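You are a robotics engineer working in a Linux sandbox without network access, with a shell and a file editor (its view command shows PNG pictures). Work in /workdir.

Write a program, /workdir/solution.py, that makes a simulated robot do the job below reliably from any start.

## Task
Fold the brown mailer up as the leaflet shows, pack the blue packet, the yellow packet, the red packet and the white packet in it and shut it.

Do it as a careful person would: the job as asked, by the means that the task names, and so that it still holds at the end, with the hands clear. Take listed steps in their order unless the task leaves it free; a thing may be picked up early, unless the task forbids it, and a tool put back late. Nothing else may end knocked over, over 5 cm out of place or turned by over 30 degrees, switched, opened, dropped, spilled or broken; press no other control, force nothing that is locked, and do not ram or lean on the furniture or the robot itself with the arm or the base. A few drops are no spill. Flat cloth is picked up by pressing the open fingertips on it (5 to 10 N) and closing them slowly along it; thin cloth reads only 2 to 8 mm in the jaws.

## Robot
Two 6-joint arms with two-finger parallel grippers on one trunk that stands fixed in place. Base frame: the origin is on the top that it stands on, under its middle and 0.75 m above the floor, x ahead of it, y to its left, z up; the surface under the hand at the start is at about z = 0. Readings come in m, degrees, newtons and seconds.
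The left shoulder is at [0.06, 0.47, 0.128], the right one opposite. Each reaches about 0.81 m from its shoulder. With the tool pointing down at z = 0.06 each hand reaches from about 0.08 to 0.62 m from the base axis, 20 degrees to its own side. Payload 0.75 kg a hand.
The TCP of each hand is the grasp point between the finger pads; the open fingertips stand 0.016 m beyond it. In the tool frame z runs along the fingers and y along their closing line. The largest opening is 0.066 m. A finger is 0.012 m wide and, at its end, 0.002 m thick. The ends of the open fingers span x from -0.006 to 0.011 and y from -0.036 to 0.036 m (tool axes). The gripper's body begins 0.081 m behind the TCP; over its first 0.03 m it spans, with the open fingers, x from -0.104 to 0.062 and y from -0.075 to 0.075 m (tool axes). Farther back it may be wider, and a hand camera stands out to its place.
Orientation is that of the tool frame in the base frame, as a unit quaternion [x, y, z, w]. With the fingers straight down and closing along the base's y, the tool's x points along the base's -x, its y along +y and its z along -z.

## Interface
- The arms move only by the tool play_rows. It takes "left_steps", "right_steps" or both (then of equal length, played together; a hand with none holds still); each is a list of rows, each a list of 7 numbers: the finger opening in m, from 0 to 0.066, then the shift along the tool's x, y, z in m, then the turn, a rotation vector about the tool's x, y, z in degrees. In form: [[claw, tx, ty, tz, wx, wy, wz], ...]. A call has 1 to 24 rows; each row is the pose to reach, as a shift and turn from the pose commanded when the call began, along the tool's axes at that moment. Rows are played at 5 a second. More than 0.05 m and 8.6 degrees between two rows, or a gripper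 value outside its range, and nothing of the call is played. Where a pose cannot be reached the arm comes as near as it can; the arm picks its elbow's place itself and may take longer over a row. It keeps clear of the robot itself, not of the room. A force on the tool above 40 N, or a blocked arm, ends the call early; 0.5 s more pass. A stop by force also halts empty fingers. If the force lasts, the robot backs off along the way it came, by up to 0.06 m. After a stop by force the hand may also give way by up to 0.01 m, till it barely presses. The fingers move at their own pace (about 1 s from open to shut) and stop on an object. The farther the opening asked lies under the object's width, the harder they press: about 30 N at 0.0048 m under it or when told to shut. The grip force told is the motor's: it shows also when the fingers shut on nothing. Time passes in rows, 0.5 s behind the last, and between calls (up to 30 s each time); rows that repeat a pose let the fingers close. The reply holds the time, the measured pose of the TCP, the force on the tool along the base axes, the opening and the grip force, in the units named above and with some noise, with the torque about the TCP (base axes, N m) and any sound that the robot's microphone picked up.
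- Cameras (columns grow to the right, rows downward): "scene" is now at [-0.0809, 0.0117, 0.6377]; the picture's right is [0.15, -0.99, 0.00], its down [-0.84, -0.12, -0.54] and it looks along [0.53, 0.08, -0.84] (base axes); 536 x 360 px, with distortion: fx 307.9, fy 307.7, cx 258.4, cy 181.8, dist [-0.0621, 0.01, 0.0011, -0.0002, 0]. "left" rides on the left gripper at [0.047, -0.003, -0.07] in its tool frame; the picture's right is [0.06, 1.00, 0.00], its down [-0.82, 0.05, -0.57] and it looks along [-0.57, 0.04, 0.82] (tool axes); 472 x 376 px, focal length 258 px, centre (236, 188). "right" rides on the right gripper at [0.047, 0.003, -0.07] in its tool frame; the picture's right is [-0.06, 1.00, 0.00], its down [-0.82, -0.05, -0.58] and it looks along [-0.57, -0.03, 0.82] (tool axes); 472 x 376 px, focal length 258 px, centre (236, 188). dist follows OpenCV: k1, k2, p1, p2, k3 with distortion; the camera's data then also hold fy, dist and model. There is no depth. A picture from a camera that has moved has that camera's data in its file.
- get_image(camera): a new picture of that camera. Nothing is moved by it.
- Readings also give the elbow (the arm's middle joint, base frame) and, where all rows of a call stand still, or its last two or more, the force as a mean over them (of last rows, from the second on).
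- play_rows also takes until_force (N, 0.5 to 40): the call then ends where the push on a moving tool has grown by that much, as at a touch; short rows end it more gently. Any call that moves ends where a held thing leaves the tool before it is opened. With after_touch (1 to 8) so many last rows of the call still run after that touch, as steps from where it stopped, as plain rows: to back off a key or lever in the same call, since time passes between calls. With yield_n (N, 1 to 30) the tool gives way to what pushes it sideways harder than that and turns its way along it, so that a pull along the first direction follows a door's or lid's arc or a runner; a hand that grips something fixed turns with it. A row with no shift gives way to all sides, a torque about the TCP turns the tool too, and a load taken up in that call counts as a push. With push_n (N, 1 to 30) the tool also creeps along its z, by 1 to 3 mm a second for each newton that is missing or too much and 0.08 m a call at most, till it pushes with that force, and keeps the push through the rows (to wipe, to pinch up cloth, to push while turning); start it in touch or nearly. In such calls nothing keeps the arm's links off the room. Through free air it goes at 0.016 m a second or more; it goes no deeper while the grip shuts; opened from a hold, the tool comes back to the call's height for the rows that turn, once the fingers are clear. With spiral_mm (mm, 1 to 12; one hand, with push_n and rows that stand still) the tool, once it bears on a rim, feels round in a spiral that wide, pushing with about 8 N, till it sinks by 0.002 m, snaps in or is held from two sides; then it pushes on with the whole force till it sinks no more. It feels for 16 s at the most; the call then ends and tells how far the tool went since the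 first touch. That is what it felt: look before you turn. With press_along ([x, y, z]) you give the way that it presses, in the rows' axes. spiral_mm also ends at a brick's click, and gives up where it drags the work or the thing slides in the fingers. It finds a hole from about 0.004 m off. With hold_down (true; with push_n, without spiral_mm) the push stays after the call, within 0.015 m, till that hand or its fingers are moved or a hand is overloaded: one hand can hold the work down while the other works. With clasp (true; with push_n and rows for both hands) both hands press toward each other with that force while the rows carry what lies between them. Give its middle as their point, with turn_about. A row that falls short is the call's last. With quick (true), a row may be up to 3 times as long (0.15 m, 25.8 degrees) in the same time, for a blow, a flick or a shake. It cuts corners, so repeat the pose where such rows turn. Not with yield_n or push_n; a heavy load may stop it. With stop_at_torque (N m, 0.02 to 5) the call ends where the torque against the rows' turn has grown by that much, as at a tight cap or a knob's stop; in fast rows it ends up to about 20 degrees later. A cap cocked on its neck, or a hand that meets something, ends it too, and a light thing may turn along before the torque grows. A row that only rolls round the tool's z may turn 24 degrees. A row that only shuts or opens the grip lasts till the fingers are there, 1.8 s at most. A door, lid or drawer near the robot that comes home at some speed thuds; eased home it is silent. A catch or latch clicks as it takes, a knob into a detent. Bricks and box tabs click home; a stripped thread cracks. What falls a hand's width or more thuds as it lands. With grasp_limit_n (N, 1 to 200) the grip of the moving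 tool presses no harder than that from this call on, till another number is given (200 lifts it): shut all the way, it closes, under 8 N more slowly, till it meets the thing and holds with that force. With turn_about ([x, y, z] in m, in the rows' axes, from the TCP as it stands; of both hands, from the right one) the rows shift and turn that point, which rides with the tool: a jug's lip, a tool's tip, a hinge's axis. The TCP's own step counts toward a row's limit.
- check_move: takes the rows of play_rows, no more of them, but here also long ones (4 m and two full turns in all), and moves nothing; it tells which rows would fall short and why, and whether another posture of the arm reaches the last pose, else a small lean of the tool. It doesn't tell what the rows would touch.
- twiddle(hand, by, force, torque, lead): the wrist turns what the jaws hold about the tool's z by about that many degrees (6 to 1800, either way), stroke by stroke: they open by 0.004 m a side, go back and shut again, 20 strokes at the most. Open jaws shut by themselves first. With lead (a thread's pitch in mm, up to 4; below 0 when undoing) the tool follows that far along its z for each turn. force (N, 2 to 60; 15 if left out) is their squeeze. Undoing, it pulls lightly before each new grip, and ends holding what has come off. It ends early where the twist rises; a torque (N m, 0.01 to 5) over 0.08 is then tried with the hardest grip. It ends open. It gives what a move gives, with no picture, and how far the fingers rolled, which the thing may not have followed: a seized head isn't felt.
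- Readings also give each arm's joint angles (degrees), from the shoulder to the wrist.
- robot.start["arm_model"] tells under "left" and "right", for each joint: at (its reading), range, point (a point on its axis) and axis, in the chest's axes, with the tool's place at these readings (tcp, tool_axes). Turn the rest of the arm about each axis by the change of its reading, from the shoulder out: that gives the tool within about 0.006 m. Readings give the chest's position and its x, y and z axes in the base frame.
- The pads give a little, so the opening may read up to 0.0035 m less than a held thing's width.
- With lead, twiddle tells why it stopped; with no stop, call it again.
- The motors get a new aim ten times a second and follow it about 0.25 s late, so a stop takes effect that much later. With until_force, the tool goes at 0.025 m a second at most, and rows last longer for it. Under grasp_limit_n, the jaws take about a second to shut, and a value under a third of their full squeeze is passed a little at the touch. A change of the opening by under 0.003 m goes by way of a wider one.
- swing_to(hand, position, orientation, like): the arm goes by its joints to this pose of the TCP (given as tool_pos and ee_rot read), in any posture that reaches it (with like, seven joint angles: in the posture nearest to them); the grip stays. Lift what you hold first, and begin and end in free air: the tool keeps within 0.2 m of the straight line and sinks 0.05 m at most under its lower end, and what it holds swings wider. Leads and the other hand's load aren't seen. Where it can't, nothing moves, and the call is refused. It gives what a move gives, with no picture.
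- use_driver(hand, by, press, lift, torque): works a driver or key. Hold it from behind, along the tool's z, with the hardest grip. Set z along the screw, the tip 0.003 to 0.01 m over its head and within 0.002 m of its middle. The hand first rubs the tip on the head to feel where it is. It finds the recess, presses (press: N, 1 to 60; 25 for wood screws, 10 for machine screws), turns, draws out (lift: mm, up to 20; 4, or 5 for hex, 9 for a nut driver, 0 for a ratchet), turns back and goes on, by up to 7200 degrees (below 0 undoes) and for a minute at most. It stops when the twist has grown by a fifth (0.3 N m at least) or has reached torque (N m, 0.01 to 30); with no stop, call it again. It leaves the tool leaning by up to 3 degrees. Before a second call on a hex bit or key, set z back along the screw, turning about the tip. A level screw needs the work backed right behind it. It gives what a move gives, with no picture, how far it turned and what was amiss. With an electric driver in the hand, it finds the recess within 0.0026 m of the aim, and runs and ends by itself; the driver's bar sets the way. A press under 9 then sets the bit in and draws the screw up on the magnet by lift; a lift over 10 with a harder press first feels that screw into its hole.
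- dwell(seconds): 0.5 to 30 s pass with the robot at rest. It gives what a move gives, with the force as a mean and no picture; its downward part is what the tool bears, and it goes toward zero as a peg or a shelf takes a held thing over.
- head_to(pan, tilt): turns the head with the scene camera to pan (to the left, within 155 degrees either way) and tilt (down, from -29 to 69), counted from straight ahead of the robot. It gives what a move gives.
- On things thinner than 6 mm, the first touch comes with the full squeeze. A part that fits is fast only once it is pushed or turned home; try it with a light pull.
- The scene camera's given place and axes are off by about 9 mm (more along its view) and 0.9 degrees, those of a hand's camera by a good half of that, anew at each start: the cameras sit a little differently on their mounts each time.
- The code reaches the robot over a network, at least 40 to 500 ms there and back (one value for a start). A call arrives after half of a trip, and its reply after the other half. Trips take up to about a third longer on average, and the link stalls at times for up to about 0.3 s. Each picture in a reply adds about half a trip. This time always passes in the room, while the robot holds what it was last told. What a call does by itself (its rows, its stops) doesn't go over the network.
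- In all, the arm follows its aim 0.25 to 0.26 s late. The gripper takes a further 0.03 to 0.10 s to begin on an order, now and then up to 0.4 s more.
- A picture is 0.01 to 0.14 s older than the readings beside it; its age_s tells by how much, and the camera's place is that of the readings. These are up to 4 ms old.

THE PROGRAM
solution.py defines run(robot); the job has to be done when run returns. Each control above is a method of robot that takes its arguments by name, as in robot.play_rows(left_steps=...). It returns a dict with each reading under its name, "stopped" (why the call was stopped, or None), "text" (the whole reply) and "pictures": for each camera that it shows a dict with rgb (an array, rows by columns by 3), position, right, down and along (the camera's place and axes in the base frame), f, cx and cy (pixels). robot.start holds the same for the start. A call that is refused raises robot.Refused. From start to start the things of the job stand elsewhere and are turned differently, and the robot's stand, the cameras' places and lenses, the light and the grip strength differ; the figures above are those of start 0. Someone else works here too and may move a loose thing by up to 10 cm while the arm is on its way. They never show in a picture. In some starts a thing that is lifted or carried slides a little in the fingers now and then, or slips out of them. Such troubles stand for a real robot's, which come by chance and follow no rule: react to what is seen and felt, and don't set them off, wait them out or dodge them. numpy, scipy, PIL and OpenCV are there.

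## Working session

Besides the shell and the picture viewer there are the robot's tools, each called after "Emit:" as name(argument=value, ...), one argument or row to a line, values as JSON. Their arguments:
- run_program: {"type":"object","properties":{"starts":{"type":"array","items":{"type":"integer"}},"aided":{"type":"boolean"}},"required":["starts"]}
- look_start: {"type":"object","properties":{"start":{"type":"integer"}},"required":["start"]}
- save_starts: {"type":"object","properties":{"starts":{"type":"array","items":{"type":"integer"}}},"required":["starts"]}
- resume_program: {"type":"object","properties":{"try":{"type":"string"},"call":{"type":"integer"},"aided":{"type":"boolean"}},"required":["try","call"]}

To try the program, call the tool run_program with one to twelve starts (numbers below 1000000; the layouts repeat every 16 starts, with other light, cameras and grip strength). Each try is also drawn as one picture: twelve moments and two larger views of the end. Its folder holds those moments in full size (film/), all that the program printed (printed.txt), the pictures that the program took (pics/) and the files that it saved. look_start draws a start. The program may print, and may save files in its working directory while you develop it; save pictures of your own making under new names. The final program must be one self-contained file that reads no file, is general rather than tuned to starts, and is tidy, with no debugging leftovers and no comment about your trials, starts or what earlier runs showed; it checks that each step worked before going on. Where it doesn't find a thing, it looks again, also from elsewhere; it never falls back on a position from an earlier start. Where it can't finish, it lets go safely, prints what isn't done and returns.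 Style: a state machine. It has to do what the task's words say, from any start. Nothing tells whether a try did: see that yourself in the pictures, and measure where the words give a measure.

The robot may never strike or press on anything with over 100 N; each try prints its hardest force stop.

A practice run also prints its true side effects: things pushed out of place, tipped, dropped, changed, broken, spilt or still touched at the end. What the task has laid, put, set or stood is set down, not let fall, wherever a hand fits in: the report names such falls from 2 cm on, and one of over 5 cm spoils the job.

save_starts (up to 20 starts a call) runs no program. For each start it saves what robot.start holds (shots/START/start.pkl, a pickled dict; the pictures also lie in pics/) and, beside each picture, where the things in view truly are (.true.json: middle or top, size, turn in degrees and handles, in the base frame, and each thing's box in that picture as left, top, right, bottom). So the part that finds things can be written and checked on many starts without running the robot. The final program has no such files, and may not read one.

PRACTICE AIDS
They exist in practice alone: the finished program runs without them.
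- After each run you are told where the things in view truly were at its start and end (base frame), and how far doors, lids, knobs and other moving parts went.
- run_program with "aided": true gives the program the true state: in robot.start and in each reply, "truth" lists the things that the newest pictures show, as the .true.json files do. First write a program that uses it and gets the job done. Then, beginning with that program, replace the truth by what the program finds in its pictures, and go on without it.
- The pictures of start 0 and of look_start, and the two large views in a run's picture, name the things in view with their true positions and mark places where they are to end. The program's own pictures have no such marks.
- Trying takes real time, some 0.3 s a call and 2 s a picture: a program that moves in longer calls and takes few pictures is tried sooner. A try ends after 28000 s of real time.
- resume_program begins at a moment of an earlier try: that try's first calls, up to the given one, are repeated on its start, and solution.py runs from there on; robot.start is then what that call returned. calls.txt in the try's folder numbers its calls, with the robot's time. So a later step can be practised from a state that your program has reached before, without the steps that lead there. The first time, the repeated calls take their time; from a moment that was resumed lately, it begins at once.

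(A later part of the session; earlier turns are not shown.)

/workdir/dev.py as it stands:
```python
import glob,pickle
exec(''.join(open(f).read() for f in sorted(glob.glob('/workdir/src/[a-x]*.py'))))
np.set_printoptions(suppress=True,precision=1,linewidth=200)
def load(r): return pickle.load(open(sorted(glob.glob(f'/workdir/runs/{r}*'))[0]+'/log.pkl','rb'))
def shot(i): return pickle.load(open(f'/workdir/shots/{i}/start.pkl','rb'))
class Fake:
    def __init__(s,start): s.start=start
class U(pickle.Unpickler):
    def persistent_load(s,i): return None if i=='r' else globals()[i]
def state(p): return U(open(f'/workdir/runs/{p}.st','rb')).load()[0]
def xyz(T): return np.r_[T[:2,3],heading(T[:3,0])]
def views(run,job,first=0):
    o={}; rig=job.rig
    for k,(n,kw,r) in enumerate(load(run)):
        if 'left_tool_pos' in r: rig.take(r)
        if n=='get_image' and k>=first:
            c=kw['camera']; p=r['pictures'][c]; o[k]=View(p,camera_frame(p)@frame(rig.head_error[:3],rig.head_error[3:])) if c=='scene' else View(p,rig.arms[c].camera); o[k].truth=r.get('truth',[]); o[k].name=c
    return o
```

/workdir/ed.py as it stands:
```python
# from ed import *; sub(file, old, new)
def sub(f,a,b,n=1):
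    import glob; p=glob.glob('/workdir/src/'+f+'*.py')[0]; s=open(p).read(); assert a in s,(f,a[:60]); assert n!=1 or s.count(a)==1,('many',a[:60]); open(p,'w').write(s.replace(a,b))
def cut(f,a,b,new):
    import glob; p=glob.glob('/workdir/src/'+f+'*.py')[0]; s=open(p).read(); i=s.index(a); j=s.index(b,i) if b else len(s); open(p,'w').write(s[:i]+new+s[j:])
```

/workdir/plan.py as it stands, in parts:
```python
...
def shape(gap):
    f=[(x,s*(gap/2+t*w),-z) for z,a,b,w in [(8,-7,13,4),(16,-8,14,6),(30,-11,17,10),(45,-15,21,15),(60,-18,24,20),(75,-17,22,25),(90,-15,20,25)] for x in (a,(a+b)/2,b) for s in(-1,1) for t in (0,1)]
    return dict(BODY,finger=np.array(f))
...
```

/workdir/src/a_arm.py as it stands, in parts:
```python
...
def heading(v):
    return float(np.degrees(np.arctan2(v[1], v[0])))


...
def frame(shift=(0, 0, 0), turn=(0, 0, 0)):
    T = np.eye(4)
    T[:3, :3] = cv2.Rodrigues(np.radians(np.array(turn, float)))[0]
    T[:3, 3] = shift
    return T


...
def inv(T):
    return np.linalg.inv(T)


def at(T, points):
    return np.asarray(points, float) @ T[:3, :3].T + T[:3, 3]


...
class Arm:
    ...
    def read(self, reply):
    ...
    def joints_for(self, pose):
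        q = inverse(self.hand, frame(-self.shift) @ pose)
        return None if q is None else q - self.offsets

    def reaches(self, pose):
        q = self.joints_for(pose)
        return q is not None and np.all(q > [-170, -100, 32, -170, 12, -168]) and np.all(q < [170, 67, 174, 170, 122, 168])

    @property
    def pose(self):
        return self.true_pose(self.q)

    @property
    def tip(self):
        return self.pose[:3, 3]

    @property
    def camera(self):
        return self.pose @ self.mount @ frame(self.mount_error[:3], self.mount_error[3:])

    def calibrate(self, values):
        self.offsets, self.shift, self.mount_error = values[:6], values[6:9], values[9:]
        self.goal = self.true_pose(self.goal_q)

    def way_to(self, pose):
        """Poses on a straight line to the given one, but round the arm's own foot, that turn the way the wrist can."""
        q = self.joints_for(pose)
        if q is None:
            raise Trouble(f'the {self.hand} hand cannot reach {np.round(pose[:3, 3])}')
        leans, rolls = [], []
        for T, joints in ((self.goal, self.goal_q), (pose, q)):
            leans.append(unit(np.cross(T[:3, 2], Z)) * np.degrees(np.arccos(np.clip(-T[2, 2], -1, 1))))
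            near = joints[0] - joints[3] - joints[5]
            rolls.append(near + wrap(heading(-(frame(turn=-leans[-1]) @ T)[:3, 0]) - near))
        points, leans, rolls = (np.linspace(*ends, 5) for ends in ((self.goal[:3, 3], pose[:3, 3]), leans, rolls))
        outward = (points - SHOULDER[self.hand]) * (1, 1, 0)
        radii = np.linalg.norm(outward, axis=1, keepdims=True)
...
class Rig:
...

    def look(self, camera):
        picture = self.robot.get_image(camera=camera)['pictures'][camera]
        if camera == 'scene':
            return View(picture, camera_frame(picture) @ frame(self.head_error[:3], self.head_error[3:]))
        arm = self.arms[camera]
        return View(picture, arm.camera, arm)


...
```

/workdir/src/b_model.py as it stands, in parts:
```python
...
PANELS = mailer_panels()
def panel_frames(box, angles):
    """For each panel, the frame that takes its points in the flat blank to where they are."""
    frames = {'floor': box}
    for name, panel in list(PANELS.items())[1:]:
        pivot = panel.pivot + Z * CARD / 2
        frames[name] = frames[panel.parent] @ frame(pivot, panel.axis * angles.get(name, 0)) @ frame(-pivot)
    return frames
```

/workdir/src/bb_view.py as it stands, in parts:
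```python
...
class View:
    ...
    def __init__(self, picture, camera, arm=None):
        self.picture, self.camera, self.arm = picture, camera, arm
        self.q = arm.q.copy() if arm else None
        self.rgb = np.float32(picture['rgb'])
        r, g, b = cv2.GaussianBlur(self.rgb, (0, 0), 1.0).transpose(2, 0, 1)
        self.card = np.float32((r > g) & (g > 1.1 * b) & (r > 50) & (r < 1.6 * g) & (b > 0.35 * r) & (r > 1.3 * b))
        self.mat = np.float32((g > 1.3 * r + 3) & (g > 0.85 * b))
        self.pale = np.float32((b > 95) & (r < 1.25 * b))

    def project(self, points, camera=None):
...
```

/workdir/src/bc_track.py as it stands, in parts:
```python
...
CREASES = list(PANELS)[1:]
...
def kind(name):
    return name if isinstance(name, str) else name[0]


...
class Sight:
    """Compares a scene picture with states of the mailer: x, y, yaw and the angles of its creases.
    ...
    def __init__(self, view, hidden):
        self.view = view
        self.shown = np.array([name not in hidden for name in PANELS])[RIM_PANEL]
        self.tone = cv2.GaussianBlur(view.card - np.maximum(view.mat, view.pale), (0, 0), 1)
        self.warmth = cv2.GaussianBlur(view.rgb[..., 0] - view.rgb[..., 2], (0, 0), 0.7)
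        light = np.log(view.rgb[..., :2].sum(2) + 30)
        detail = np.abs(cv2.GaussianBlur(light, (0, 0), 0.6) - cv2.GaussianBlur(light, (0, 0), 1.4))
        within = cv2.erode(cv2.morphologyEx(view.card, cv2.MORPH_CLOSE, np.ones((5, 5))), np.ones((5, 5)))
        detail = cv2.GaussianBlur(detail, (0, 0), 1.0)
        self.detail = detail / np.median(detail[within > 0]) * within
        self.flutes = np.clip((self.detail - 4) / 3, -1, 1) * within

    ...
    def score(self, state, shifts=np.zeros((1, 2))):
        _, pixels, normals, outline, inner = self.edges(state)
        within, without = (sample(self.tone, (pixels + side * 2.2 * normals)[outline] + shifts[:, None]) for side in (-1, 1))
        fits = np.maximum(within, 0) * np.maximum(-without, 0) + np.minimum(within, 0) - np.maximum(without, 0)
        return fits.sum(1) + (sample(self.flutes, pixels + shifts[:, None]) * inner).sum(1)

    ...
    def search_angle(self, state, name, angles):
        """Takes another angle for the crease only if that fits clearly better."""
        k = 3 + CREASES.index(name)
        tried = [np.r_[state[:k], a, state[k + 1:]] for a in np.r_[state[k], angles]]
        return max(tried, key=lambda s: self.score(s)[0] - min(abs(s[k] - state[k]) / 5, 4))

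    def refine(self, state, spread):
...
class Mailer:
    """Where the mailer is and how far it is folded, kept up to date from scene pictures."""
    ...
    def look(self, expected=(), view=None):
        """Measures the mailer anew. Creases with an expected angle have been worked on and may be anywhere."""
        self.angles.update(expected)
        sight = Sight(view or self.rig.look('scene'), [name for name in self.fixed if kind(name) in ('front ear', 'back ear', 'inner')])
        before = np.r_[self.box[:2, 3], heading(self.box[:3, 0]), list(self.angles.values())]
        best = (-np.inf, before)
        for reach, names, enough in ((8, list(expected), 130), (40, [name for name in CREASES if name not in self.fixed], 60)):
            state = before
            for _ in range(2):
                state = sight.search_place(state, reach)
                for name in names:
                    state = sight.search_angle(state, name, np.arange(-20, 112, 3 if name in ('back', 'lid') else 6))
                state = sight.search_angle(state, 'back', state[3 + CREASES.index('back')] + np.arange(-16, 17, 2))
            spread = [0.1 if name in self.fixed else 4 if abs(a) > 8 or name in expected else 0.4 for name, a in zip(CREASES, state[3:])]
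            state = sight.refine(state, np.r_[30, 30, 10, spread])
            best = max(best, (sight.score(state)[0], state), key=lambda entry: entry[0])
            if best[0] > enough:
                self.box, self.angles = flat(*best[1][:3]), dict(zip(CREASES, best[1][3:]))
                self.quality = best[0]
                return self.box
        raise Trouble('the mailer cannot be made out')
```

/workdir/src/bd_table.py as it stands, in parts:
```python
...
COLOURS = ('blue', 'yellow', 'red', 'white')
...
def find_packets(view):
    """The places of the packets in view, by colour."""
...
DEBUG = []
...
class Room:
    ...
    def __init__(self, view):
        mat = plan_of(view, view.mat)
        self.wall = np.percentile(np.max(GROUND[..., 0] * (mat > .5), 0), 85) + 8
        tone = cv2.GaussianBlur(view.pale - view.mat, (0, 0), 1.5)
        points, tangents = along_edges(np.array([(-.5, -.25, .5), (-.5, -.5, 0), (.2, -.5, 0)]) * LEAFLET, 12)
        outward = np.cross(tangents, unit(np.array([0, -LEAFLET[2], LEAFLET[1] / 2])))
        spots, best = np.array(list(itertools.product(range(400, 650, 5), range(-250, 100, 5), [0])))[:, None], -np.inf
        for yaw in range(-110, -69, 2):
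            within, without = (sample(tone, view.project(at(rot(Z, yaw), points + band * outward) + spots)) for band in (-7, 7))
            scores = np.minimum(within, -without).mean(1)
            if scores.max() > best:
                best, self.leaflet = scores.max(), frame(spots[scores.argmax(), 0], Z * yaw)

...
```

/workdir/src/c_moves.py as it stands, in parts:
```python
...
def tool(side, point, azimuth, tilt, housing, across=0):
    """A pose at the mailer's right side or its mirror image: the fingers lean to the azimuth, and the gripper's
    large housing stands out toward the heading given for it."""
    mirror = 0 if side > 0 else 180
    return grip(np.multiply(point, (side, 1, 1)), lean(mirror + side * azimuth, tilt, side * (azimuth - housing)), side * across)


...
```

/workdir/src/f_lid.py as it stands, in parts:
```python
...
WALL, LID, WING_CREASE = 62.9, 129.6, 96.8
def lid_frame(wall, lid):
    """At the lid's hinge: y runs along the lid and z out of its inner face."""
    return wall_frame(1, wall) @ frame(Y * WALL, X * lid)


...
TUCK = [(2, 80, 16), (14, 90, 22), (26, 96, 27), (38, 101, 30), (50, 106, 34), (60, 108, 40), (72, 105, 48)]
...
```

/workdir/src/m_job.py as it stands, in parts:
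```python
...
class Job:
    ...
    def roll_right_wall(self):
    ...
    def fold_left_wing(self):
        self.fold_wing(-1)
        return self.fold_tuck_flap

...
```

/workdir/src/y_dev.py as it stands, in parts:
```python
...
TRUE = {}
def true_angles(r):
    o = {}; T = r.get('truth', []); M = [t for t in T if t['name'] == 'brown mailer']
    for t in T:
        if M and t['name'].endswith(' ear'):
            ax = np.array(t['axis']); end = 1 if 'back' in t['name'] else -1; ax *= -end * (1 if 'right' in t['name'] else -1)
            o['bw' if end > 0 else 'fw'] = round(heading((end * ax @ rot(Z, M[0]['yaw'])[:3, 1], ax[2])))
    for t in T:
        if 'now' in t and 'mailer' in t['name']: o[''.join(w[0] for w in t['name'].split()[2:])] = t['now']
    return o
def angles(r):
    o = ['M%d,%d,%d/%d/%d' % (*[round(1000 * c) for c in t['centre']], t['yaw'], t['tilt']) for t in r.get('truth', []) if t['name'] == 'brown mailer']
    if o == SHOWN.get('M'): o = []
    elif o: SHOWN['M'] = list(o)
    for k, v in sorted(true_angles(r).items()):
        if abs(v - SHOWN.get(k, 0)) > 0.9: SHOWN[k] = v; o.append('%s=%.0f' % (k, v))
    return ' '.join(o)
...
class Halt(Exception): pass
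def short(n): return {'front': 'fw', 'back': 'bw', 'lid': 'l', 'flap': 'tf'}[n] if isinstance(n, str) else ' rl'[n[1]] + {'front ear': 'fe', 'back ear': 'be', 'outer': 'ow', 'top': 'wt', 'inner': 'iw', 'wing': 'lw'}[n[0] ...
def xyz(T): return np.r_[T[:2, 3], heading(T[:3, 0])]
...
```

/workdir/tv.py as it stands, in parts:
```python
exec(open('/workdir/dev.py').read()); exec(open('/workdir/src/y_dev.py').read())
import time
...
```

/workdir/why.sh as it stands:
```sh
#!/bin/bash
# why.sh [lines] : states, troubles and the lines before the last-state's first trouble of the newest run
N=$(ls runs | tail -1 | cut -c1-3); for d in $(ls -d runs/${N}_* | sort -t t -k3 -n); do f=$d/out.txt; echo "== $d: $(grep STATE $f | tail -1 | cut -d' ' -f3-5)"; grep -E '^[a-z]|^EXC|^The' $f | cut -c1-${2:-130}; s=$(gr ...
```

```bash
cd /workdir && ./why.sh 12
```

```text
== runs/073_start1: shut_lid2 call 503
spread blank: the yellow packet was not gripped
shut lid: the lid does not stay shut
shut lid: the lid does not stay shut
492  .tuck_flap l e2,0,1 F-2,-1,8 w44.2 l=37 tf=103
493  .tuck_flap l e1,-1,1 F-2,-2,8 w44.5 l=49 tf=108
494  .tuck_flap l e1,-1,1 F-2,-1,5 w44.7 M248,85,2/-90/0 l=56 tf=106
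495  .tuck_flap l e2,-0,-0 F-1,-2,6 w45.0 M250,86,2/-90/0 l=70 tf=102
496  .press_lid l e1,0,-1 F-0,1,5 w65.8 M246,88,2/-89/0 l=90 lfe=90 tf=90
497  .press_lid l e2,0,-0 F0,-2,-6 w65.5 
498  .shut_lid r e3,-1,-1 F9,8,-5 w0.0 
499  .retire r e3,-1,1 F11,7,-6 w0.0 
500  .travel<retire r e0,-0,1 F2,2,-4 w0.0 lbe=90 liw=96 low=90
501  .retire l e-2,-1,-1 F2,-6,2 w65.5 
502  .travel<retire l e-1,1,1 F-5,1,-5 w65.5 
503 LOOK shut_lid q302 245,86,-89 err -0.5,-1.6,-0.2 l=57(90) tf=33(89)
== runs/073_start4: shut_lid2 call 553
spread blank: the blue packet was not gripped
shut lid: the lid does not stay shut
shut lid: the lid does not stay shut
542  .tuck_flap l e2,-1,2 F-2,-0,9 w44.2 l=38 lwt=80 tf=103
543  .tuck_flap l e3,-1,1 F-2,-2,8 w44.5 M257,82,2/-91/0 l=47 tf=101
544  .tuck_flap l e3,-1,2 F-1,-1,6 w44.8 M258,82,2/-91/0 l=57
545  .tuck_flap l e5,0,2 F-0,-4,6 w44.8 M258,83,2/-92/0 l=70 tf=100
546  .press_lid l e2,-2,1 F-2,2,4 w66.1 fw=84 l=89 lfe=90 tf=90
547  .press_lid l e3,0,1 F0,-2,-8 w66.1 
548  .shut_lid r e1,-2,-1 F11,8,-4 w0.0 M257,83,2/-92/0
549  .retire r e2,-2,1 F10,7,-5 w0.0 
550  .travel<retire r e2,-0,2 F2,1,-6 w0.0 liw=99 low=90
551  .retire l e3,-3,0 F2,-7,2 w66.1 lbe=90
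552  .travel<retire l e0,0,1 F-6,1,-6 w66.1 
553 LOOK shut_lid q275 253,82,-91 err -3.4,-0.7,0.0 l=67(89) tf=-3(90) rlw=82(91)
== runs/073_start11: spread_blank2 call 63
spread blank: the white packet is no longer where it was seen
spread blank: the white packet is no longer where it was seen
35 STATE spread_blank call 35 M165,229,2/-85/0
43  .travel<pick l e-1,1,-2 F-8,4,-1 w65.9 
45  .travel<pick l e1,-0,-1 F-10,4,1 w65.9 
46  .pick l e0,1,-0 F2,-1,5 w65.9 
47  .pick l e0,1,-1 F3,-1,5 w40.7 
48  .carry<pick l e-0,1,0 F11,-4,-2 w40.7 
49  .travel<put l e-1,-1,-1 F9,-0,-1 w40.7 
50  .carry<put l e-2,1,-1 F2,0,5 w40.7 
51  .put l e-2,2,-2 F2,-0,4 w59.6 
52  .put l e1,3,-1 F9,0,-1 w59.6 
53  .travel<put l e-2,2,1 F2,0,-6 w59.6 
58  .travel<pick l e-0,-1,-3 F-6,7,-1 w65.9 
== runs/073_start13: shut_lid2 call 524
shut lid: stopped in row 8 (left hand): the force on the tool passed its limit at 48 N (the readings are from after the stop); the
shut lid: stopped in row 2 (left hand): the force on the tool passed its limit at 44 N (the readings are from after the stop); the
506  .travel<tuck_flap l e1,1,-1 F-6,1,-6 w40.3 
507  .travel<tuck_flap l e-2,2,1 F-8,9,-5 w44.5 
508  .tuck_flap l e-1,1,4 F8,-10,5 w44.5 
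509  .tuck_flap l e-1,2,1 F7,-10,6 w44.2 l=6 tf=76
510  .tuck_flap l e1,3,3 F5,-8,6 w44.2 bw=88 l=14 tf=88
511  .tuck_flap l e1,3,3 F4,-10,6 w44.2 bw=91 l=22 tf=97
512  .tuck_flap l e1,2,4 F-1,-1,8 w44.2 l=32 tf=104
513  .tuck_flap l e3,0,2 F-1,-0,8 w44.8 l=40 tf=113
514  .tuck_flap l e2,-0,3 F-1,-1,6 w45.1 l=51
515  .tuck_flap l e3,1,1 F0,-2,6 w45.6 M248,87,2/-91/0 l=66 tf=108
STOP 516 stopped in row 8 (left hand): the force on the tool passed its limit at 48 N (the readings are from after the stop); the 
518  .press_lid l e-1,-0,2 F-2,5,0 w66.1 M244,85,12/-92/9 l=63 tf=78
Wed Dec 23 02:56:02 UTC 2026
```

```bash
cd /workdir && cp -r src src_073; for s in 1 4 13; do grep STATE runs/073_start$s/out.txt | cut -d' ' -f3,5 | tr '\n' ' '; echo; done; grep -h LOOK runs/073_start13/out.txt | cut -d' ' -f1,3- | cut -c1-110; sed -n '/^50[0-5] /p' runs/073_start13/out.txt | cut -c1-150; ls runs/073_start13/film
```

```text
find_things 0 spread_blank 35 spread_blank2 53 clear_work_area 103 raise_back_wall 135 raise_front_wall 170 fold_ears 208 roll_right_wall 263 roll_left_wall 314 pack 342 fold_left_wing 434 fold_tuck_flap 449 fold_right_wing 465 shut_lid 480 shut_lid2 503 
find_things 0 spread_blank 35 spread_blank2 51 clear_work_area 117 raise_back_wall 149 raise_front_wall 184 fold_ears 222 roll_right_wall 279 roll_left_wall 331 pack 359 fold_left_wing 484 fold_tuck_flap 499 fold_right_wing 515 shut_lid 530 shut_lid2 553 
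find_things 0 spread_blank 35 clear_work_area 69 raise_back_wall 149 raise_front_wall 185 fold_ears 224 roll_right_wall 281 roll_left_wall 334 pack 362 fold_left_wing 454 fold_tuck_flap 469 fold_right_wing 485 shut_lid 500 shut_lid2 524 
57 spread_blank q194 215,247,-66 err 0.5,-0.4,0.5
150 raise_back_wall q205 125,194,-70 err 0.4,0.1,-0.2
157 raise_back_wall q172 124,193,-69 err 1.2,-0.5,0.2
185 raise_back_wall q175 115,194,-67 err 1.0,-0.2,-0.0
186 raise_front_wall q176 115,194,-67 err 1.1,-0.3,-0.0
190 carry_mailer q173 115,194,-67 err 1.1,-0.4,-0.0
192 carry_mailer q196 248,119,-80 err 0.7,0.3,0.1
202 raise_front_wall q161 249,127,-81 err 0.3,1.0,-0.4 rfe=0(59)
210 raise_front_wall q153 249,127,-81 err 0.5,0.5,-0.4 rfe=0(59)
224 raise_front_wall q274 248,127,-81 err -0.1,0.3,-0.1
225 fold_ears q277 248,127,-81 err -0.2,0.2,-0.1 fw=68(76)
229 carry_mailer q265 248,126,-80 err -0.3,-0.1,0.0 fw=68(76)
231 carry_mailer q257 239,81,-90 err 0.4,-0.4,-0.1 fw=67(76)
235 fold_ears q275 239,81,-90 err 0.0,-0.6,-0.0 fw=68(76)
242 fold_ears q240 239,81,-90 err 0.2,-0.7,-0.1 fw=68(77)
257 fold_ears q292 239,80,-90 err 0.1,-0.1,-0.1 rfe=101(89)
258 fold_ears q286 239,81,-90 err 0.5,0.1,-0.1
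266 fold_ears q237 239,80,-90 err 0.4,-0.0,-0.0 rfe=88(81)
281 fold_ears q292 239,81,-90 err 0.6,-0.8,-0.1 rfe=88(77) lfe=3(89)
282 roll_right_wall q276 239,81,-90 err 0.6,-0.8,-0.1 rfe=88(77)
286 roll_right_wall q269 239,81,-90 err 0.6,-0.7,-0.0 rfe=88(77)
295 roll_right_wall q200 253,85,-89 err 8.0,0.9,0.1 fw=69(77) bw=66(59) rfe=88(77)
302 roll_right_wall q228 246,84,-89 err 0.3,-0.7,-0.3 rfe=88(77)
309 roll_right_wall q275 246,84,-89 err 0.6,-0.3,-0.4 lfe=88(79)
316 roll_right_wall q213 246,84,-89 err 0.6,-1.0,-0.3 lfe=88(80)
318 roll_right_wall q223 246,84,-89 err 0.7,-0.7,-0.3 lfe=88(79)
320 roll_right_wall q226 246,84,-89 err 0.7,-0.8,-0.3 lfe=88(79)
335 roll_left_wall q218 246,83,-89 err 0.7,-0.5,-0.0 lfe=88(76)
338 roll_left_wall q177 246,83,-89 err 0.5,-0.1,-0.1 lfe=88(76)
344 roll_left_wall q153 245,82,-89 err 0.6,-0.9,-0.1 lfe=88(76)
348 roll_left_wall q178 245,83,-89 err 0.8,0.3,-0.4 low=41(89)
363 pack q226 246,85,-89 err 0.3,-0.2,-0.5
383 pack q228 246,85,-89 err 0.3,-0.1,-0.5
403 pack q230 246,85,-89 err 0.3,-0.2,-0.5
421 pack q224 246,85,-89 err 0.1,-0.2,-0.6
437 pack q229 246,85,-89 err 0.1,-0.2,-0.5
455 fold_wing q229 246,85,-89 err 0.1,-0.2,-0.5
458 fold_wing q163 246,87,-89 err 0.2,0.5,0.3
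469 fold_wing q230 245,87,-89 err 0.7,0.3,-0.5
470 fold_tuck_flap q229 245,87,-89 err 0.6,0.3,-0.5
473 fold_tuck_flap q159 245,86,-89 err 0.4,0.7,-0.4
485 fold_tuck_flap q231 246,86,-89 err 0.1,0.1,-0.5
486 fold_wing q230 246,86,-89 err 0.1,0.0,-0.5
489 fold_wing q187 245,85,-89 err -0.0,-0.5,-0.5
500 fold_wing q244 245,86,-89 err -0.1,-0.9,0.2
501 shut_lid q242 245,86,-89 err -0.1,-0.9,0.2
505 shut_lid q191 245,86,-89 err 0.4,-0.7,0.2
525 shut_lid q177 246,86,-92 err 0.3,-0.5,0.4 bw=115(91) l=-1(37) tf=53(64)
529 shut_lid q174 254,137,-88 err 0.5,-0.1,0.0 bw=116(91) l=-1(36) tf=53(64)
500 LOOK fold_wing q244 245,86,-89 err -0.1,-0.9,0.2
500 STATE shut_lid call 500 M246,87,2/-90/0 llw=91 lwt=82 rlw=93 rwt=82
501 LOOK shut_lid q242 245,86,-89 err -0.1,-0.9,0.2
502  .travel<back_up r e-1,-1,0 F-9,-6,1 w0.0 bw=86 fw=84 l=-1 rbe=90 rfe=90 riw=98 row=90 tf=58
503  .back_up r e-3,-0,-1 F-8,-9,3 w0.0 
504  .back_up r e-0,0,0 F13,12,-6 w0.0 M245,87,2/-90/0
505 LOOK shut_lid q191 245,86,-89 err 0.4,-0.7,0.2
00_0s.png
01_138s.png
02_409s.png
03_539s.png
04_712s.png
05_791s.png
06_890s.png
07_1008s.png
08_1095s.png
09_1140s.png
10_1178s.png
11_1252s.png
```

```bash
cd /workdir && cat > t1.py <<'E'
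exec(open('dev.py').read()); o=[]
for s in (1,4,13):
    j,call=U(open('runs/073_start%d/fold_left_wing.st'%s,'rb')).load(); V=views('073_start%d'%s,j,call); v=V[min(V)]
    c=np.int32(v.project(at(j.mailer.box,(0,0,50)))); o.append(cv2.resize(np.uint8(v.rgb)[c[1]-50:c[1]+40,c[0]-60:c[0]+60],None,fx=2.6,fy=2.6,interpolation=cv2.INTER_CUBIC))
    T={t['name']:t for w in V.values() for t in w.truth[::-1]} ; T={}
    for k in sorted(V)[:3][::-1]: T.update({t['name']:t for t in V[k].truth})
    F=lambda t:frame(1000*np.array(t['centre']),Z*t['yaw']); print(s,[(c,xyz(inv(F(T['brown mailer']))@F(T[c+' packet'])).round(),T[c+' packet']['centre'][2]) for c in COLOURS if c+' packet' in T])
j=state('073_start11/spread_blank'); V=views('073_start11',j,58); v=V[59]; find_packets(v); print([(round(s,2),c,xyz(p)) for s,c,p in DEBUG][:4])
top=np.hstack(o); b=np.zeros((260,top.shape[1],3),np.uint8); b[:,:472]=v.rgb[60:320]
cv2.imwrite('v/m.png',np.vstack([top,b])[...,::-1])
E
python3 t1.py
```

```text
1 [('blue', array([ 39., -22.,   0.]), 0.011), ('yellow', array([-32.,  33., 180.]), 0.011), ('red', array([ -36.,  -20., -179.]), 0.011), ('white', array([ 38.,  34., 180.]), 0.011)]
4 [('blue', array([-36., -20., 180.]), 0.011), ('yellow', array([-35.,  33.,   0.]), 0.011), ('red', array([  35.,  -19., -179.]), 0.011), ('white', array([38., 36.,  1.]), 0.011)]
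13 [('blue', array([-39., -21.,   0.]), 0.011), ('yellow', array([-34.,  33., 179.]), 0.011), ('red', array([ 42.,  34., 176.]), 0.011), ('white', array([ 40., -22.,   0.]), 0.011)]
[(np.float64(0.81), 'yellow', array([336.7, -36.3, 115.3])), (0, 'white', array([327.,  75., 150.])), (np.float64(0.57), 'white', array([ 539.4, -102.8,  128.1])), (np.float64(0.51), 'white', array([658.1, -14.1, 135.2]))]
```

View /workdir/v/m.png

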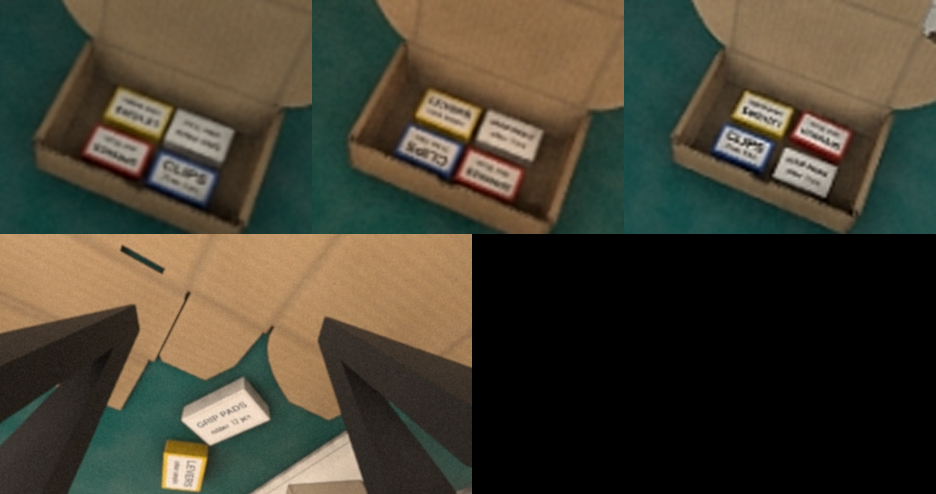

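```bash
cd /workdir && cat > t1.py <<'E'
exec(open('dev.py').read()); o=[]
L=load('073_start13')
for k in range(514,520):
    n,kw,r=L[k]; print(k,n,r['time_s'],r['left_tool_pos'],r['left_force'],r['left_wrist_torque'],r['left_grip_width'],r['right_force'],len(kw.get('left_steps',[])),[(t['name'][13:],t.get('now',t.get('tilt'))) for t in r.get('truth',[]) if t['name'][13:] in('','lid','tuck flap','right lid wing','left lid wing','front wall')])
print(L[516][2]['stopped']); print([w[0] for w in L[516][1]['left_steps']])
E
python3 t1.py; python3 -c "
import cv2
im=cv2.imread('runs/073_start13/film/10_1178s.png'); print(im.shape); cv2.imwrite('v/m.png',im)"
```

```text
514 play_rows 1192.5 [0.2044, 0.1212, 0.1306] [-0.8, -1.1, 6.4] [-0.22, 0.2, -0.09] 0.0451 [7.4, 5.4, -3.8] 2 [('', 0), ('', 0), ('', 0), ('', 0), ('', 0), ('tuck flap', 113.6), ('lid', 50.9), ('left lid wing', 90.8), ('right lid wing', 93.3)]
515 play_rows 1194.6 [0.1946, 0.1208, 0.1037] [0.2, -2.3, 5.7] [-0.1, 0.29, -0.11] 0.0456 [5.8, 6.5, -3.3] 3 [('', 0), ('', 0), ('', 0), ('', 0), ('', 0), ('tuck flap', 108.5), ('lid', 66.2), ('front wall', 84.3), ('left lid wing', 90.8), ('right lid wing', 93.3)]
516 play_rows 1197.2 [0.1994, 0.1225, 0.1249] [-0.1, 2.0, 8.4] [-0.23, -0.78, 0.26] 0.0661 [-0.5, 0.3, -0.8] 9 [('', 11), ('', 11), ('', 11), ('', 11), ('', 11), ('tuck flap', 76.2), ('front wall', 84.2), ('lid', 65.8), ('right lid wing', 93.3), ('left lid wing', 90.7)]
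517 swing_to 1198.3 [0.1984, 0.1224, 0.1263] [-3.4, 4.3, 0.1] [-0.31, -0.37, 0.14] 0.0661 [-0.7, 0.0, -0.3] 0 [('', 9), ('', 9), ('', 9), ('', 9), ('', 9), ('tuck flap', 77.3), ('front wall', 84.2), ('lid', 63.1), ('right lid wing', 93.3), ('left lid wing', 90.7)]
518 swing_to 1199.3 [0.1985, 0.1222, 0.1267] [-1.8, 4.6, 0.3] [-0.22, -0.34, 0.07] 0.0661 [4.3, 3.9, -3.1] 0 [('', 9), ('', 9), ('', 9), ('', 9), ('', 9), ('tuck flap', 77.6), ('front wall', 84.2), ('lid', 62.7), ('right lid wing', 93.3), ('left lid wing', 90.7)]
519 play_rows 1201.4 [0.1986, 0.1219, 0.127] [-1.4, 4.3, 0.9] [-0.19, -0.31, 0.08] 0.0661 [5.8, 4.4, -5.9] 0 [('', 8), ('', 8), ('', 8), ('', 8), ('', 8), ('tuck flap', 77.9), ('lid', 61.9), ('front wall', 84.2), ('left lid wing', 90.7), ('right lid wing', 93.3)]
stopped in row 8 (left hand): the force on the tool passed its limit at 48 N (the readings are from after the stop); the commanded pose is now the measured one
[0.051333333333333335, 0.058666666666666666, 0.066, 0.066, 0.066, 0.066, 0.066, 0.066, 0.066]
(400, 640, 3)
```

View /workdir/v/m.png

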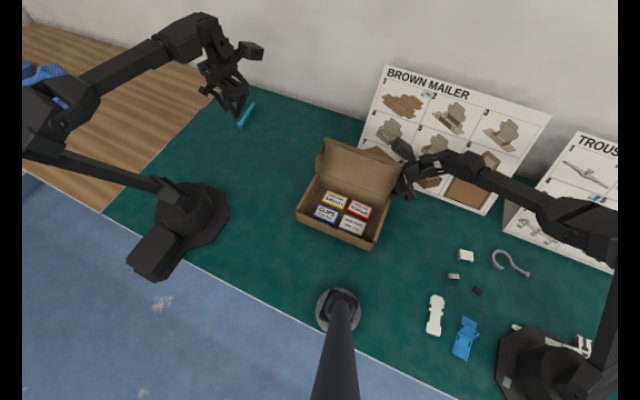

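```bash
cd /workdir && cat >> dev.py <<'E'
def truth_upto(run,k):
    g={}; s=open('/workdir/src/y_dev.py').read(); exec(s[s.index('def true_angles'):s.index('def angles')]+s[s.index('def short'):s.index('def xyz')],globals())
    return {a:b for n,kw,r in load(run)[:k+1] for a,b in true_angles(r).items()}
def draw(v,box,angles,names=None,scale=1):
    im=cv2.resize(np.uint8(v.rgb),None,fx=scale,fy=scale); F=panel_frames(box,angles)
    for n,p in PANELS.items():
        if names is None or n in names: cv2.polylines(im,[np.int32((v.project(at(F[n],[(x,y,1.5) for x,y in p.outline]))+.5)*scale)],True,(255,0,0),1)
    return im
E
cat > t1.py <<'E'
exec(open('dev.py').read()); o=[]
for s in (1,4,13):
    run='073_start%d'%s; j,end=U(open('runs/%s/roll_right_wall.st'%run,'rb')).load(); V=views(run,j,end-50); K=[k for k in V if k<end and V[k].name!='scene']
    for k in K:
        v=V[k]; side=1 if v.name=='right' else -1; A=truth_upto(run,k); m=Mailer(j.rig,j.mailer.box); m.angles.update(j.mailer.angles); ears=[('front ear',side),('back ear',side)]
        if side>0: m.angles.update({('front ear',-1):0,('back ear',-1):0})
        try: m.look(dict.fromkeys(ears,88),view=v)
        except Trouble: m.quality=0
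        print(s,k,round(m.quality),xyz(m.box)-xyz(j.mailer.box),[(round(m.angles[e]),A.get(short(e))) for e in ears+['front','back']])
        if s==13: o.append(draw(v,m.box,m.angles,ears+['front'],.6))
cv2.imwrite('v/m.png',np.hstack(o)[...,::-1])
E
python3 t1.py
```

```text
1 227 71 [ 0.8 -1.9  0. ] [(4, 0.7), (4, 2.9), (77, 76.5), (73, 72.9)]
1 235 94 [ 0.9  0.2 -0.1] [(87, 88.4), (88, 85.2), (69, 69.3), (60, 61.5)]
1 250 68 [ 1.   0.8 -0.3] [(-4, -6.8), (2, 1.2), (69, 69.3), (61, 61.5)]
1 258 118 [ 1.9  0.4 -0.3] [(88, 87.9), (85, 86.9), (70, 71.6), (62, 61.8)]
4 242 0 [0. 0. 0.] [(88, 0.6), (88, 2.8), (74, 75.6), (61, 69.6)]
4 250 0 [0. 0. 0.] [(88, 86.6), (88, 87.1), (74, 70.4), (61, 61.9)]
4 266 0 [0. 0. 0.] [(88, -6.7), (88, 1.0), (74, 70.4), (61, 61.9)]
4 274 0 [0. 0. 0.] [(88, 86.5), (88, 86.8), (74, 70.1), (61, 60.7)]
13 244 0 [0. 0. 0.] [(88, 1.6), (88, 1.3), (67, 76.8), (64, 72.3)]
13 252 76 [ 0.7 -1.5  0.2] [(94, 89.1), (88, 85.6), (69, 69.6), (65, 63.6)]
13 268 70 [ 1.6  1.3 -0.2] [(-4, -6.8), (1, 0.6), (67, 69.6), (65, 63.6)]
13 276 113 [ 1.7  0.9 -0.2] [(89, 89.1), (87, 88.0), (67, 69.4), (64, 63.1)]
```

View /workdir/v/m.png

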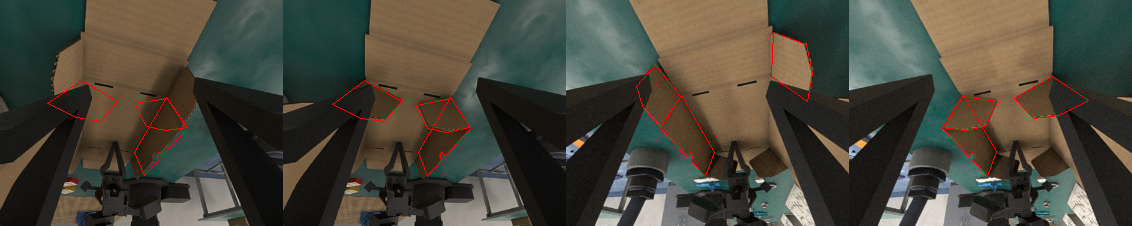

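```bash
cd /workdir && cat > e.py <<'E'
from ed import *
sub('bc_',"view.card - np.maximum(view.mat, view.pale)","view.card - np.maximum(view.mat, view.pale)")
sub('bb_',"self.pale = np.float32((b > 95) & (r < 1.25 * b))","self.pale = np.float32((b > 95) & (r < 1.25 * b) | (b > 60) & (g > 1.1 * r))")
sub('bd_',"view.pale - view.mat, (0, 0), 1.5","np.where(view.mat, -1, view.pale), (0, 0), 1.5")
cut('bc_',"    def look(self","        best = (-np.inf",'''    @property
    def state(self):
        return np.r_[self.box[:2, 3], heading(self.box[:3, 0]), list(self.angles.values())]

    def sight(self, view):
        return Sight(view, [name for name in self.fixed if kind(name) in ('front ear', 'back ear', 'inner')])

    def inspect(self, view, expected):
        """Measures some creases in a hand camera's picture, where the scene camera cannot tell them."""
        self.angles.update(expected)
        sight, state = self.sight(view), self.state
        for name in list(expected) * 2:
            state = sight.search_angle(state, name, np.arange(-10, 112, 3))
        state = sight.refine(state, np.r_[3, 3, 1, [0.1 if name in self.fixed else 4 for name in CREASES]])
        self.angles.update({name: state[3 + CREASES.index(name)] for name in expected})

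    def look(self, expected=()):
        """Measures the mailer anew. Creases with an expected angle have been worked on and may be anywhere."""
        self.angles.update(expected)
        sight, before = self.sight(self.rig.look('scene')), self.state
''')
E
python3 e.py; cat > t1.py <<'E'
exec(open('dev.py').read()); o=[]
for s in (1,4,13):
    run='073_start%d'%s; j,end=U(open('runs/%s/roll_right_wall.st'%run,'rb')).load(); V=views(run,j,end-50); K=[k for k in V if k<end and V[k].name!='scene']
    for k in K:
        v=V[k]; side=1 if v.name=='right' else -1; A=truth_upto(run,k); m=Mailer(j.rig,j.mailer.box); m.angles.update(j.mailer.angles); ears=[('front ear',side),('back ear',side)]
        if side>0: m.angles.update({('front ear',-1):0,('back ear',-1):0})
        m.inspect(v,{'front':70,'back':63,**dict.fromkeys(ears,88)})
        print(s,k,m.sight(v).score(m.state).round(),[(round(m.angles[e]),A.get(short(e))) for e in ears+['front','back']])
        if s==4: o.append(draw(v,m.box,m.angles,ears+['front'],.6))
cv2.imwrite('v/m.png',np.hstack(o)[...,::-1])
E
python3 t1.py; python3 - <<'E'
exec(open('/workdir/dev.py').read())
for lid,flap,tilt in TUCK:
    F = lid_frame(90, lid) @ frame(Y * LID, X * flap)
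    pose = frame(at(F, (-35, 35 + lid / 18, -2.5)), X * tilt) @ tool(-1, (0, 22, 0), 180, 20, 180)
    print(lid,at(inv(lid_frame(90,lid))@pose,[(3,22,0),(3,-22,0)]).ravel(),at(F,(0,57,0)))
E
```

```text
1 227 [49.] [(4, 0.7), (4, 2.9), (77, 76.5), (73, 72.9)]
1 235 [97.] [(87, 88.4), (84, 85.2), (69, 69.3), (61, 61.5)]
1 250 [-1.] [(-4, -6.8), (2, 1.2), (69, 69.3), (62, 61.5)]
1 258 [17.] [(88, 87.9), (87, 86.9), (70, 71.6), (62, 61.8)]
4 242 [-25.] [(1, 0.6), (-3, 2.8), (78, 75.6), (95, 69.6)]
4 250 [73.] [(85, 86.6), (84, 87.1), (71, 70.4), (62, 61.9)]
4 266 [-19.] [(-3, -6.7), (3, 1.0), (70, 70.4), (61, 61.9)]
4 274 [36.] [(86, 86.5), (89, 86.8), (69, 70.1), (57, 60.7)]
13 244 [47.] [(4, 1.6), (2, 1.3), (77, 76.8), (73, 72.3)]
13 252 [82.] [(88, 89.1), (87, 85.6), (69, 69.6), (63, 63.6)]
13 268 [25.] [(-4, -6.8), (1, 0.6), (68, 69.6), (65, 63.6)]
13 276 [48.] [(89, 89.1), (86, 88.0), (68, 69.4), (64, 63.1)]
2 [-35.  148.8  -8.5 -35.  138.2  34.1] [  0.    5.5 201.9]
14 [-35.  138.2  -7.8 -35.  132.1  35.8] [  0.  -20.2 176.4]
26 [-35.  129.   -7.5 -35.  128.3  36.5] [  0.  -38.7 150.7]
38 [-35.  118.8  -6.7 -35.  125.   36.9] [  0.  -50.7 123.5]
50 [-35.  109.5  -5.3 -35.  121.6  37. ] [  0.  -56.   95.6]
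60 [-35.  105.1  -4.1 -35.  120.1  37.2] [  0.  -57.6  73.4]
72 [-35.  104.   -1.9 -35.  121.9  38.3] [  0.  -59.7  47.5]
```

```bash
cd /workdir && for s in 1 4 13; do sed -n '/press_ears/,/STATE pack/p' runs/073_start$s/out.txt | grep -vE "travel|retire|LOOK|hover|raise_side|under" | cut -c1-100 | if [ $s = 4 ]; then cat; else grep -E "TEXT|roll_side|seat|roll_right"; fi; done
```

```text
299  .roll_right_wall l e-1,-1,1 F-5,2,22 w15.6 bw=85 fw=88
302  .roll_side r e2,2,3 F-3,-10,1 w51.0 rbe=91 rfe=90 riw=21 row=90 rwt=94
303  .roll_side r e-0,-2,-3 F2,9,-8 w8.6 M244,83,3/-89/1 lbe=90 rbe=90 riw=108 rwt=72
304  .roll_side r e-0,-1,-2 F-0,1,4 w29.1 M244,83,2/-89/0 riw=104 rwt=75
305  .withdraw<roll_side r e-0,1,1 F0,2,-6 w29.1 
306  .roll_right_wall l e-1,-1,1 F1,1,-5 w17.9 bw=84 fw=87 lbe=87 lfe=78 riw=103 rwt=76
TEXT 311 ['heard: click, click']
311  .seat_side r e-0,-0,2 F-0,0,21 w4.7 fw=84 rbe=91 riw=100 row=90 rwt=79
312  .seat_side r e-1,-0,1 F1,4,-6 w4.7 M244,82,2/-89/0 rbe=90
330  .roll_side l e1,-3,1 F-4,7,1 w51.5 lbe=90 lfe=90 liw=28 low=90 lwt=89
331  .roll_side l e-2,1,-3 F1,-5,-10 w8.6 M245,82,4/-89/2 liw=110 lwt=70 rwt=81
332  .roll_side l e-0,1,-1 F0,-2,5 w28.9 M245,82,2/-89/0 liw=106 lwt=73
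333  .withdraw<roll_side l e2,-1,1 F1,-2,-6 w28.9 
TEXT 336 ['heard: click, click']
336  .seat_side l e-0,-1,1 F2,-3,24 w4.7 liw=95 lwt=84
337  .seat_side l e-0,-0,1 F1,-1,-6 w4.4 
309  .press_ears l e-1,0,-1 F6,-2,-8 w0.0 fw=77 lfe=78
310  .press_ears l e-1,-0,-1 F-1,0,-8 w0.0 bw=72 lbe=85
311  .press_ears l e-0,-2,2 F-1,2,14 w29.4 bw=80 fw=80 lbe=88 lfe=81
312  .press_ears l e-0,-2,2 F-1,0,23 w21.3 bw=82 fw=84
314  .roll_right_wall l e-0,-1,2 F-1,2,17 w16.2 bw=85 fw=88 lbe=87 lfe=80
316  .roll_right_wall l e0,-1,1 F-1,1,20 w10.9 bw=88 fw=91
319  .roll_side r e0,2,3 F-4,-10,3 w51.2 rbe=90 rfe=90 riw=14 row=90 rwt=99
320  .roll_side r e-1,-1,0 F3,8,-7 w8.7 M251,85,4/-89/1 low=2 riw=110 rwt=70
321  .roll_side r e1,-2,-2 F-2,-4,3 w29.4 M251,85,2/-89/0 riw=102 rwt=77
322  .withdraw<roll_side r e2,-1,0 F2,2,-7 w29.4 M251,84,2/-89/0
323  .roll_right_wall l e1,-0,1 F-0,0,-8 w13.2 bw=84 lbe=85 lfe=77 riw=101 rwt=79
TEXT 328 ['heard: click, click']
328  .seat_side r e-1,1,2 F-2,-2,20 w5.9 fw=89 riw=99 rwt=81
329  .seat_side r e0,1,0 F1,0,-6 w5.9 
331 STATE roll_left_wall call 331 M251,84,2/-89/0 rwt=81
334  .__init__<hold_side r e-1,-1,-1 F0,2,6 w8.4 M251,83,2/-89/0
340  .bear r e-1,-4,-1 F-2,-12,7 w8.4 M251,80,2/-89/0 liw=2 low=6 lwt=3
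347  .roll_side l e1,-1,2 F-4,7,2 w51.0 M252,80,2/-89/0 bw=85 lbe=90 lfe=90 liw=28 low=90 lwt=90
348  .roll_side l e-1,1,-2 F2,-5,-9 w8.4 M251,83,4/-89/2 liw=110 lwt=70
349  .roll_side l e1,1,-1 F1,-2,4 w28.6 M251,82,2/-89/0 liw=106 lwt=73
350  .withdraw<roll_side l e-1,3,-1 F0,-0,-7 w28.6 
TEXT 353 ['heard: click, click']
353  .seat_side l e1,-1,1 F1,-5,24 w4.5 liw=98 lwt=81
354  .seat_side l e1,-1,-1 F-0,-1,-8 w4.5 
357  .withdraw<release r e-1,-2,3 F0,2,-7 w40.3 riw=98
359 STATE pack call 359 M251,82,2/-89/0 row=90 rwt=81
317  .roll_right_wall l e0,-1,2 F-1,1,20 w16.2 bw=84 fw=86 lbe=87 lfe=79
319  .roll_right_wall l e0,-1,2 F0,0,18 w11.2 bw=87 fw=89
322  .roll_side r e1,2,3 F-3,-6,4 w51.5 M247,85,2/-89/0 rbe=90 riw=17 row=89 rwt=98
323  .roll_side r e-1,-1,0 F1,6,-8 w8.4 M246,85,4/-89/1 riw=110 row=90 rwt=70
324  .roll_side r e1,-1,0 F0,2,5 w29.1 M247,85,2/-89/0 lfe=78 riw=102 rwt=77
325  .withdraw<roll_side r e3,-1,2 F1,3,-6 w29.1 M247,84,2/-89/0
326  .roll_right_wall l e0,0,-0 F0,0,-8 w13.4 M246,84,2/-89/0 fw=88 lbe=84 lfe=76 riw=101 rwt=78
TEXT 331 ['heard: click, click']
331  .seat_side r e-1,0,2 F0,1,21 w6.2 fw=84 rbe=91 rfe=90 riw=99 rwt=80
332  .seat_side r e0,1,1 F1,2,-7 w5.9 rbe=90 rfe=90
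350  .roll_side l e1,-1,1 F-4,7,2 w51.0 M246,83,2/-89/0 lbe=92 lfe=92 liw=31 low=90 lwt=88
351  .roll_side l e-1,3,-2 F1,-4,-11 w8.4 M245,86,5/-89/2 lbe=90 lfe=90 liw=110 lwt=70 rwt=82
352  .roll_side l e1,1,0 F1,-1,5 w28.6 M246,86,2/-89/0 liw=106 lwt=72
353  .withdraw<roll_side l e1,3,1 F-0,-1,-7 w28.6 
TEXT 356 ['heard: click, click']
356  .seat_side l e0,-1,2 F2,-4,20 w5.6 liw=97 lwt=82
357  .seat_side l e0,1,3 F-0,-1,-7 w5.9 
```

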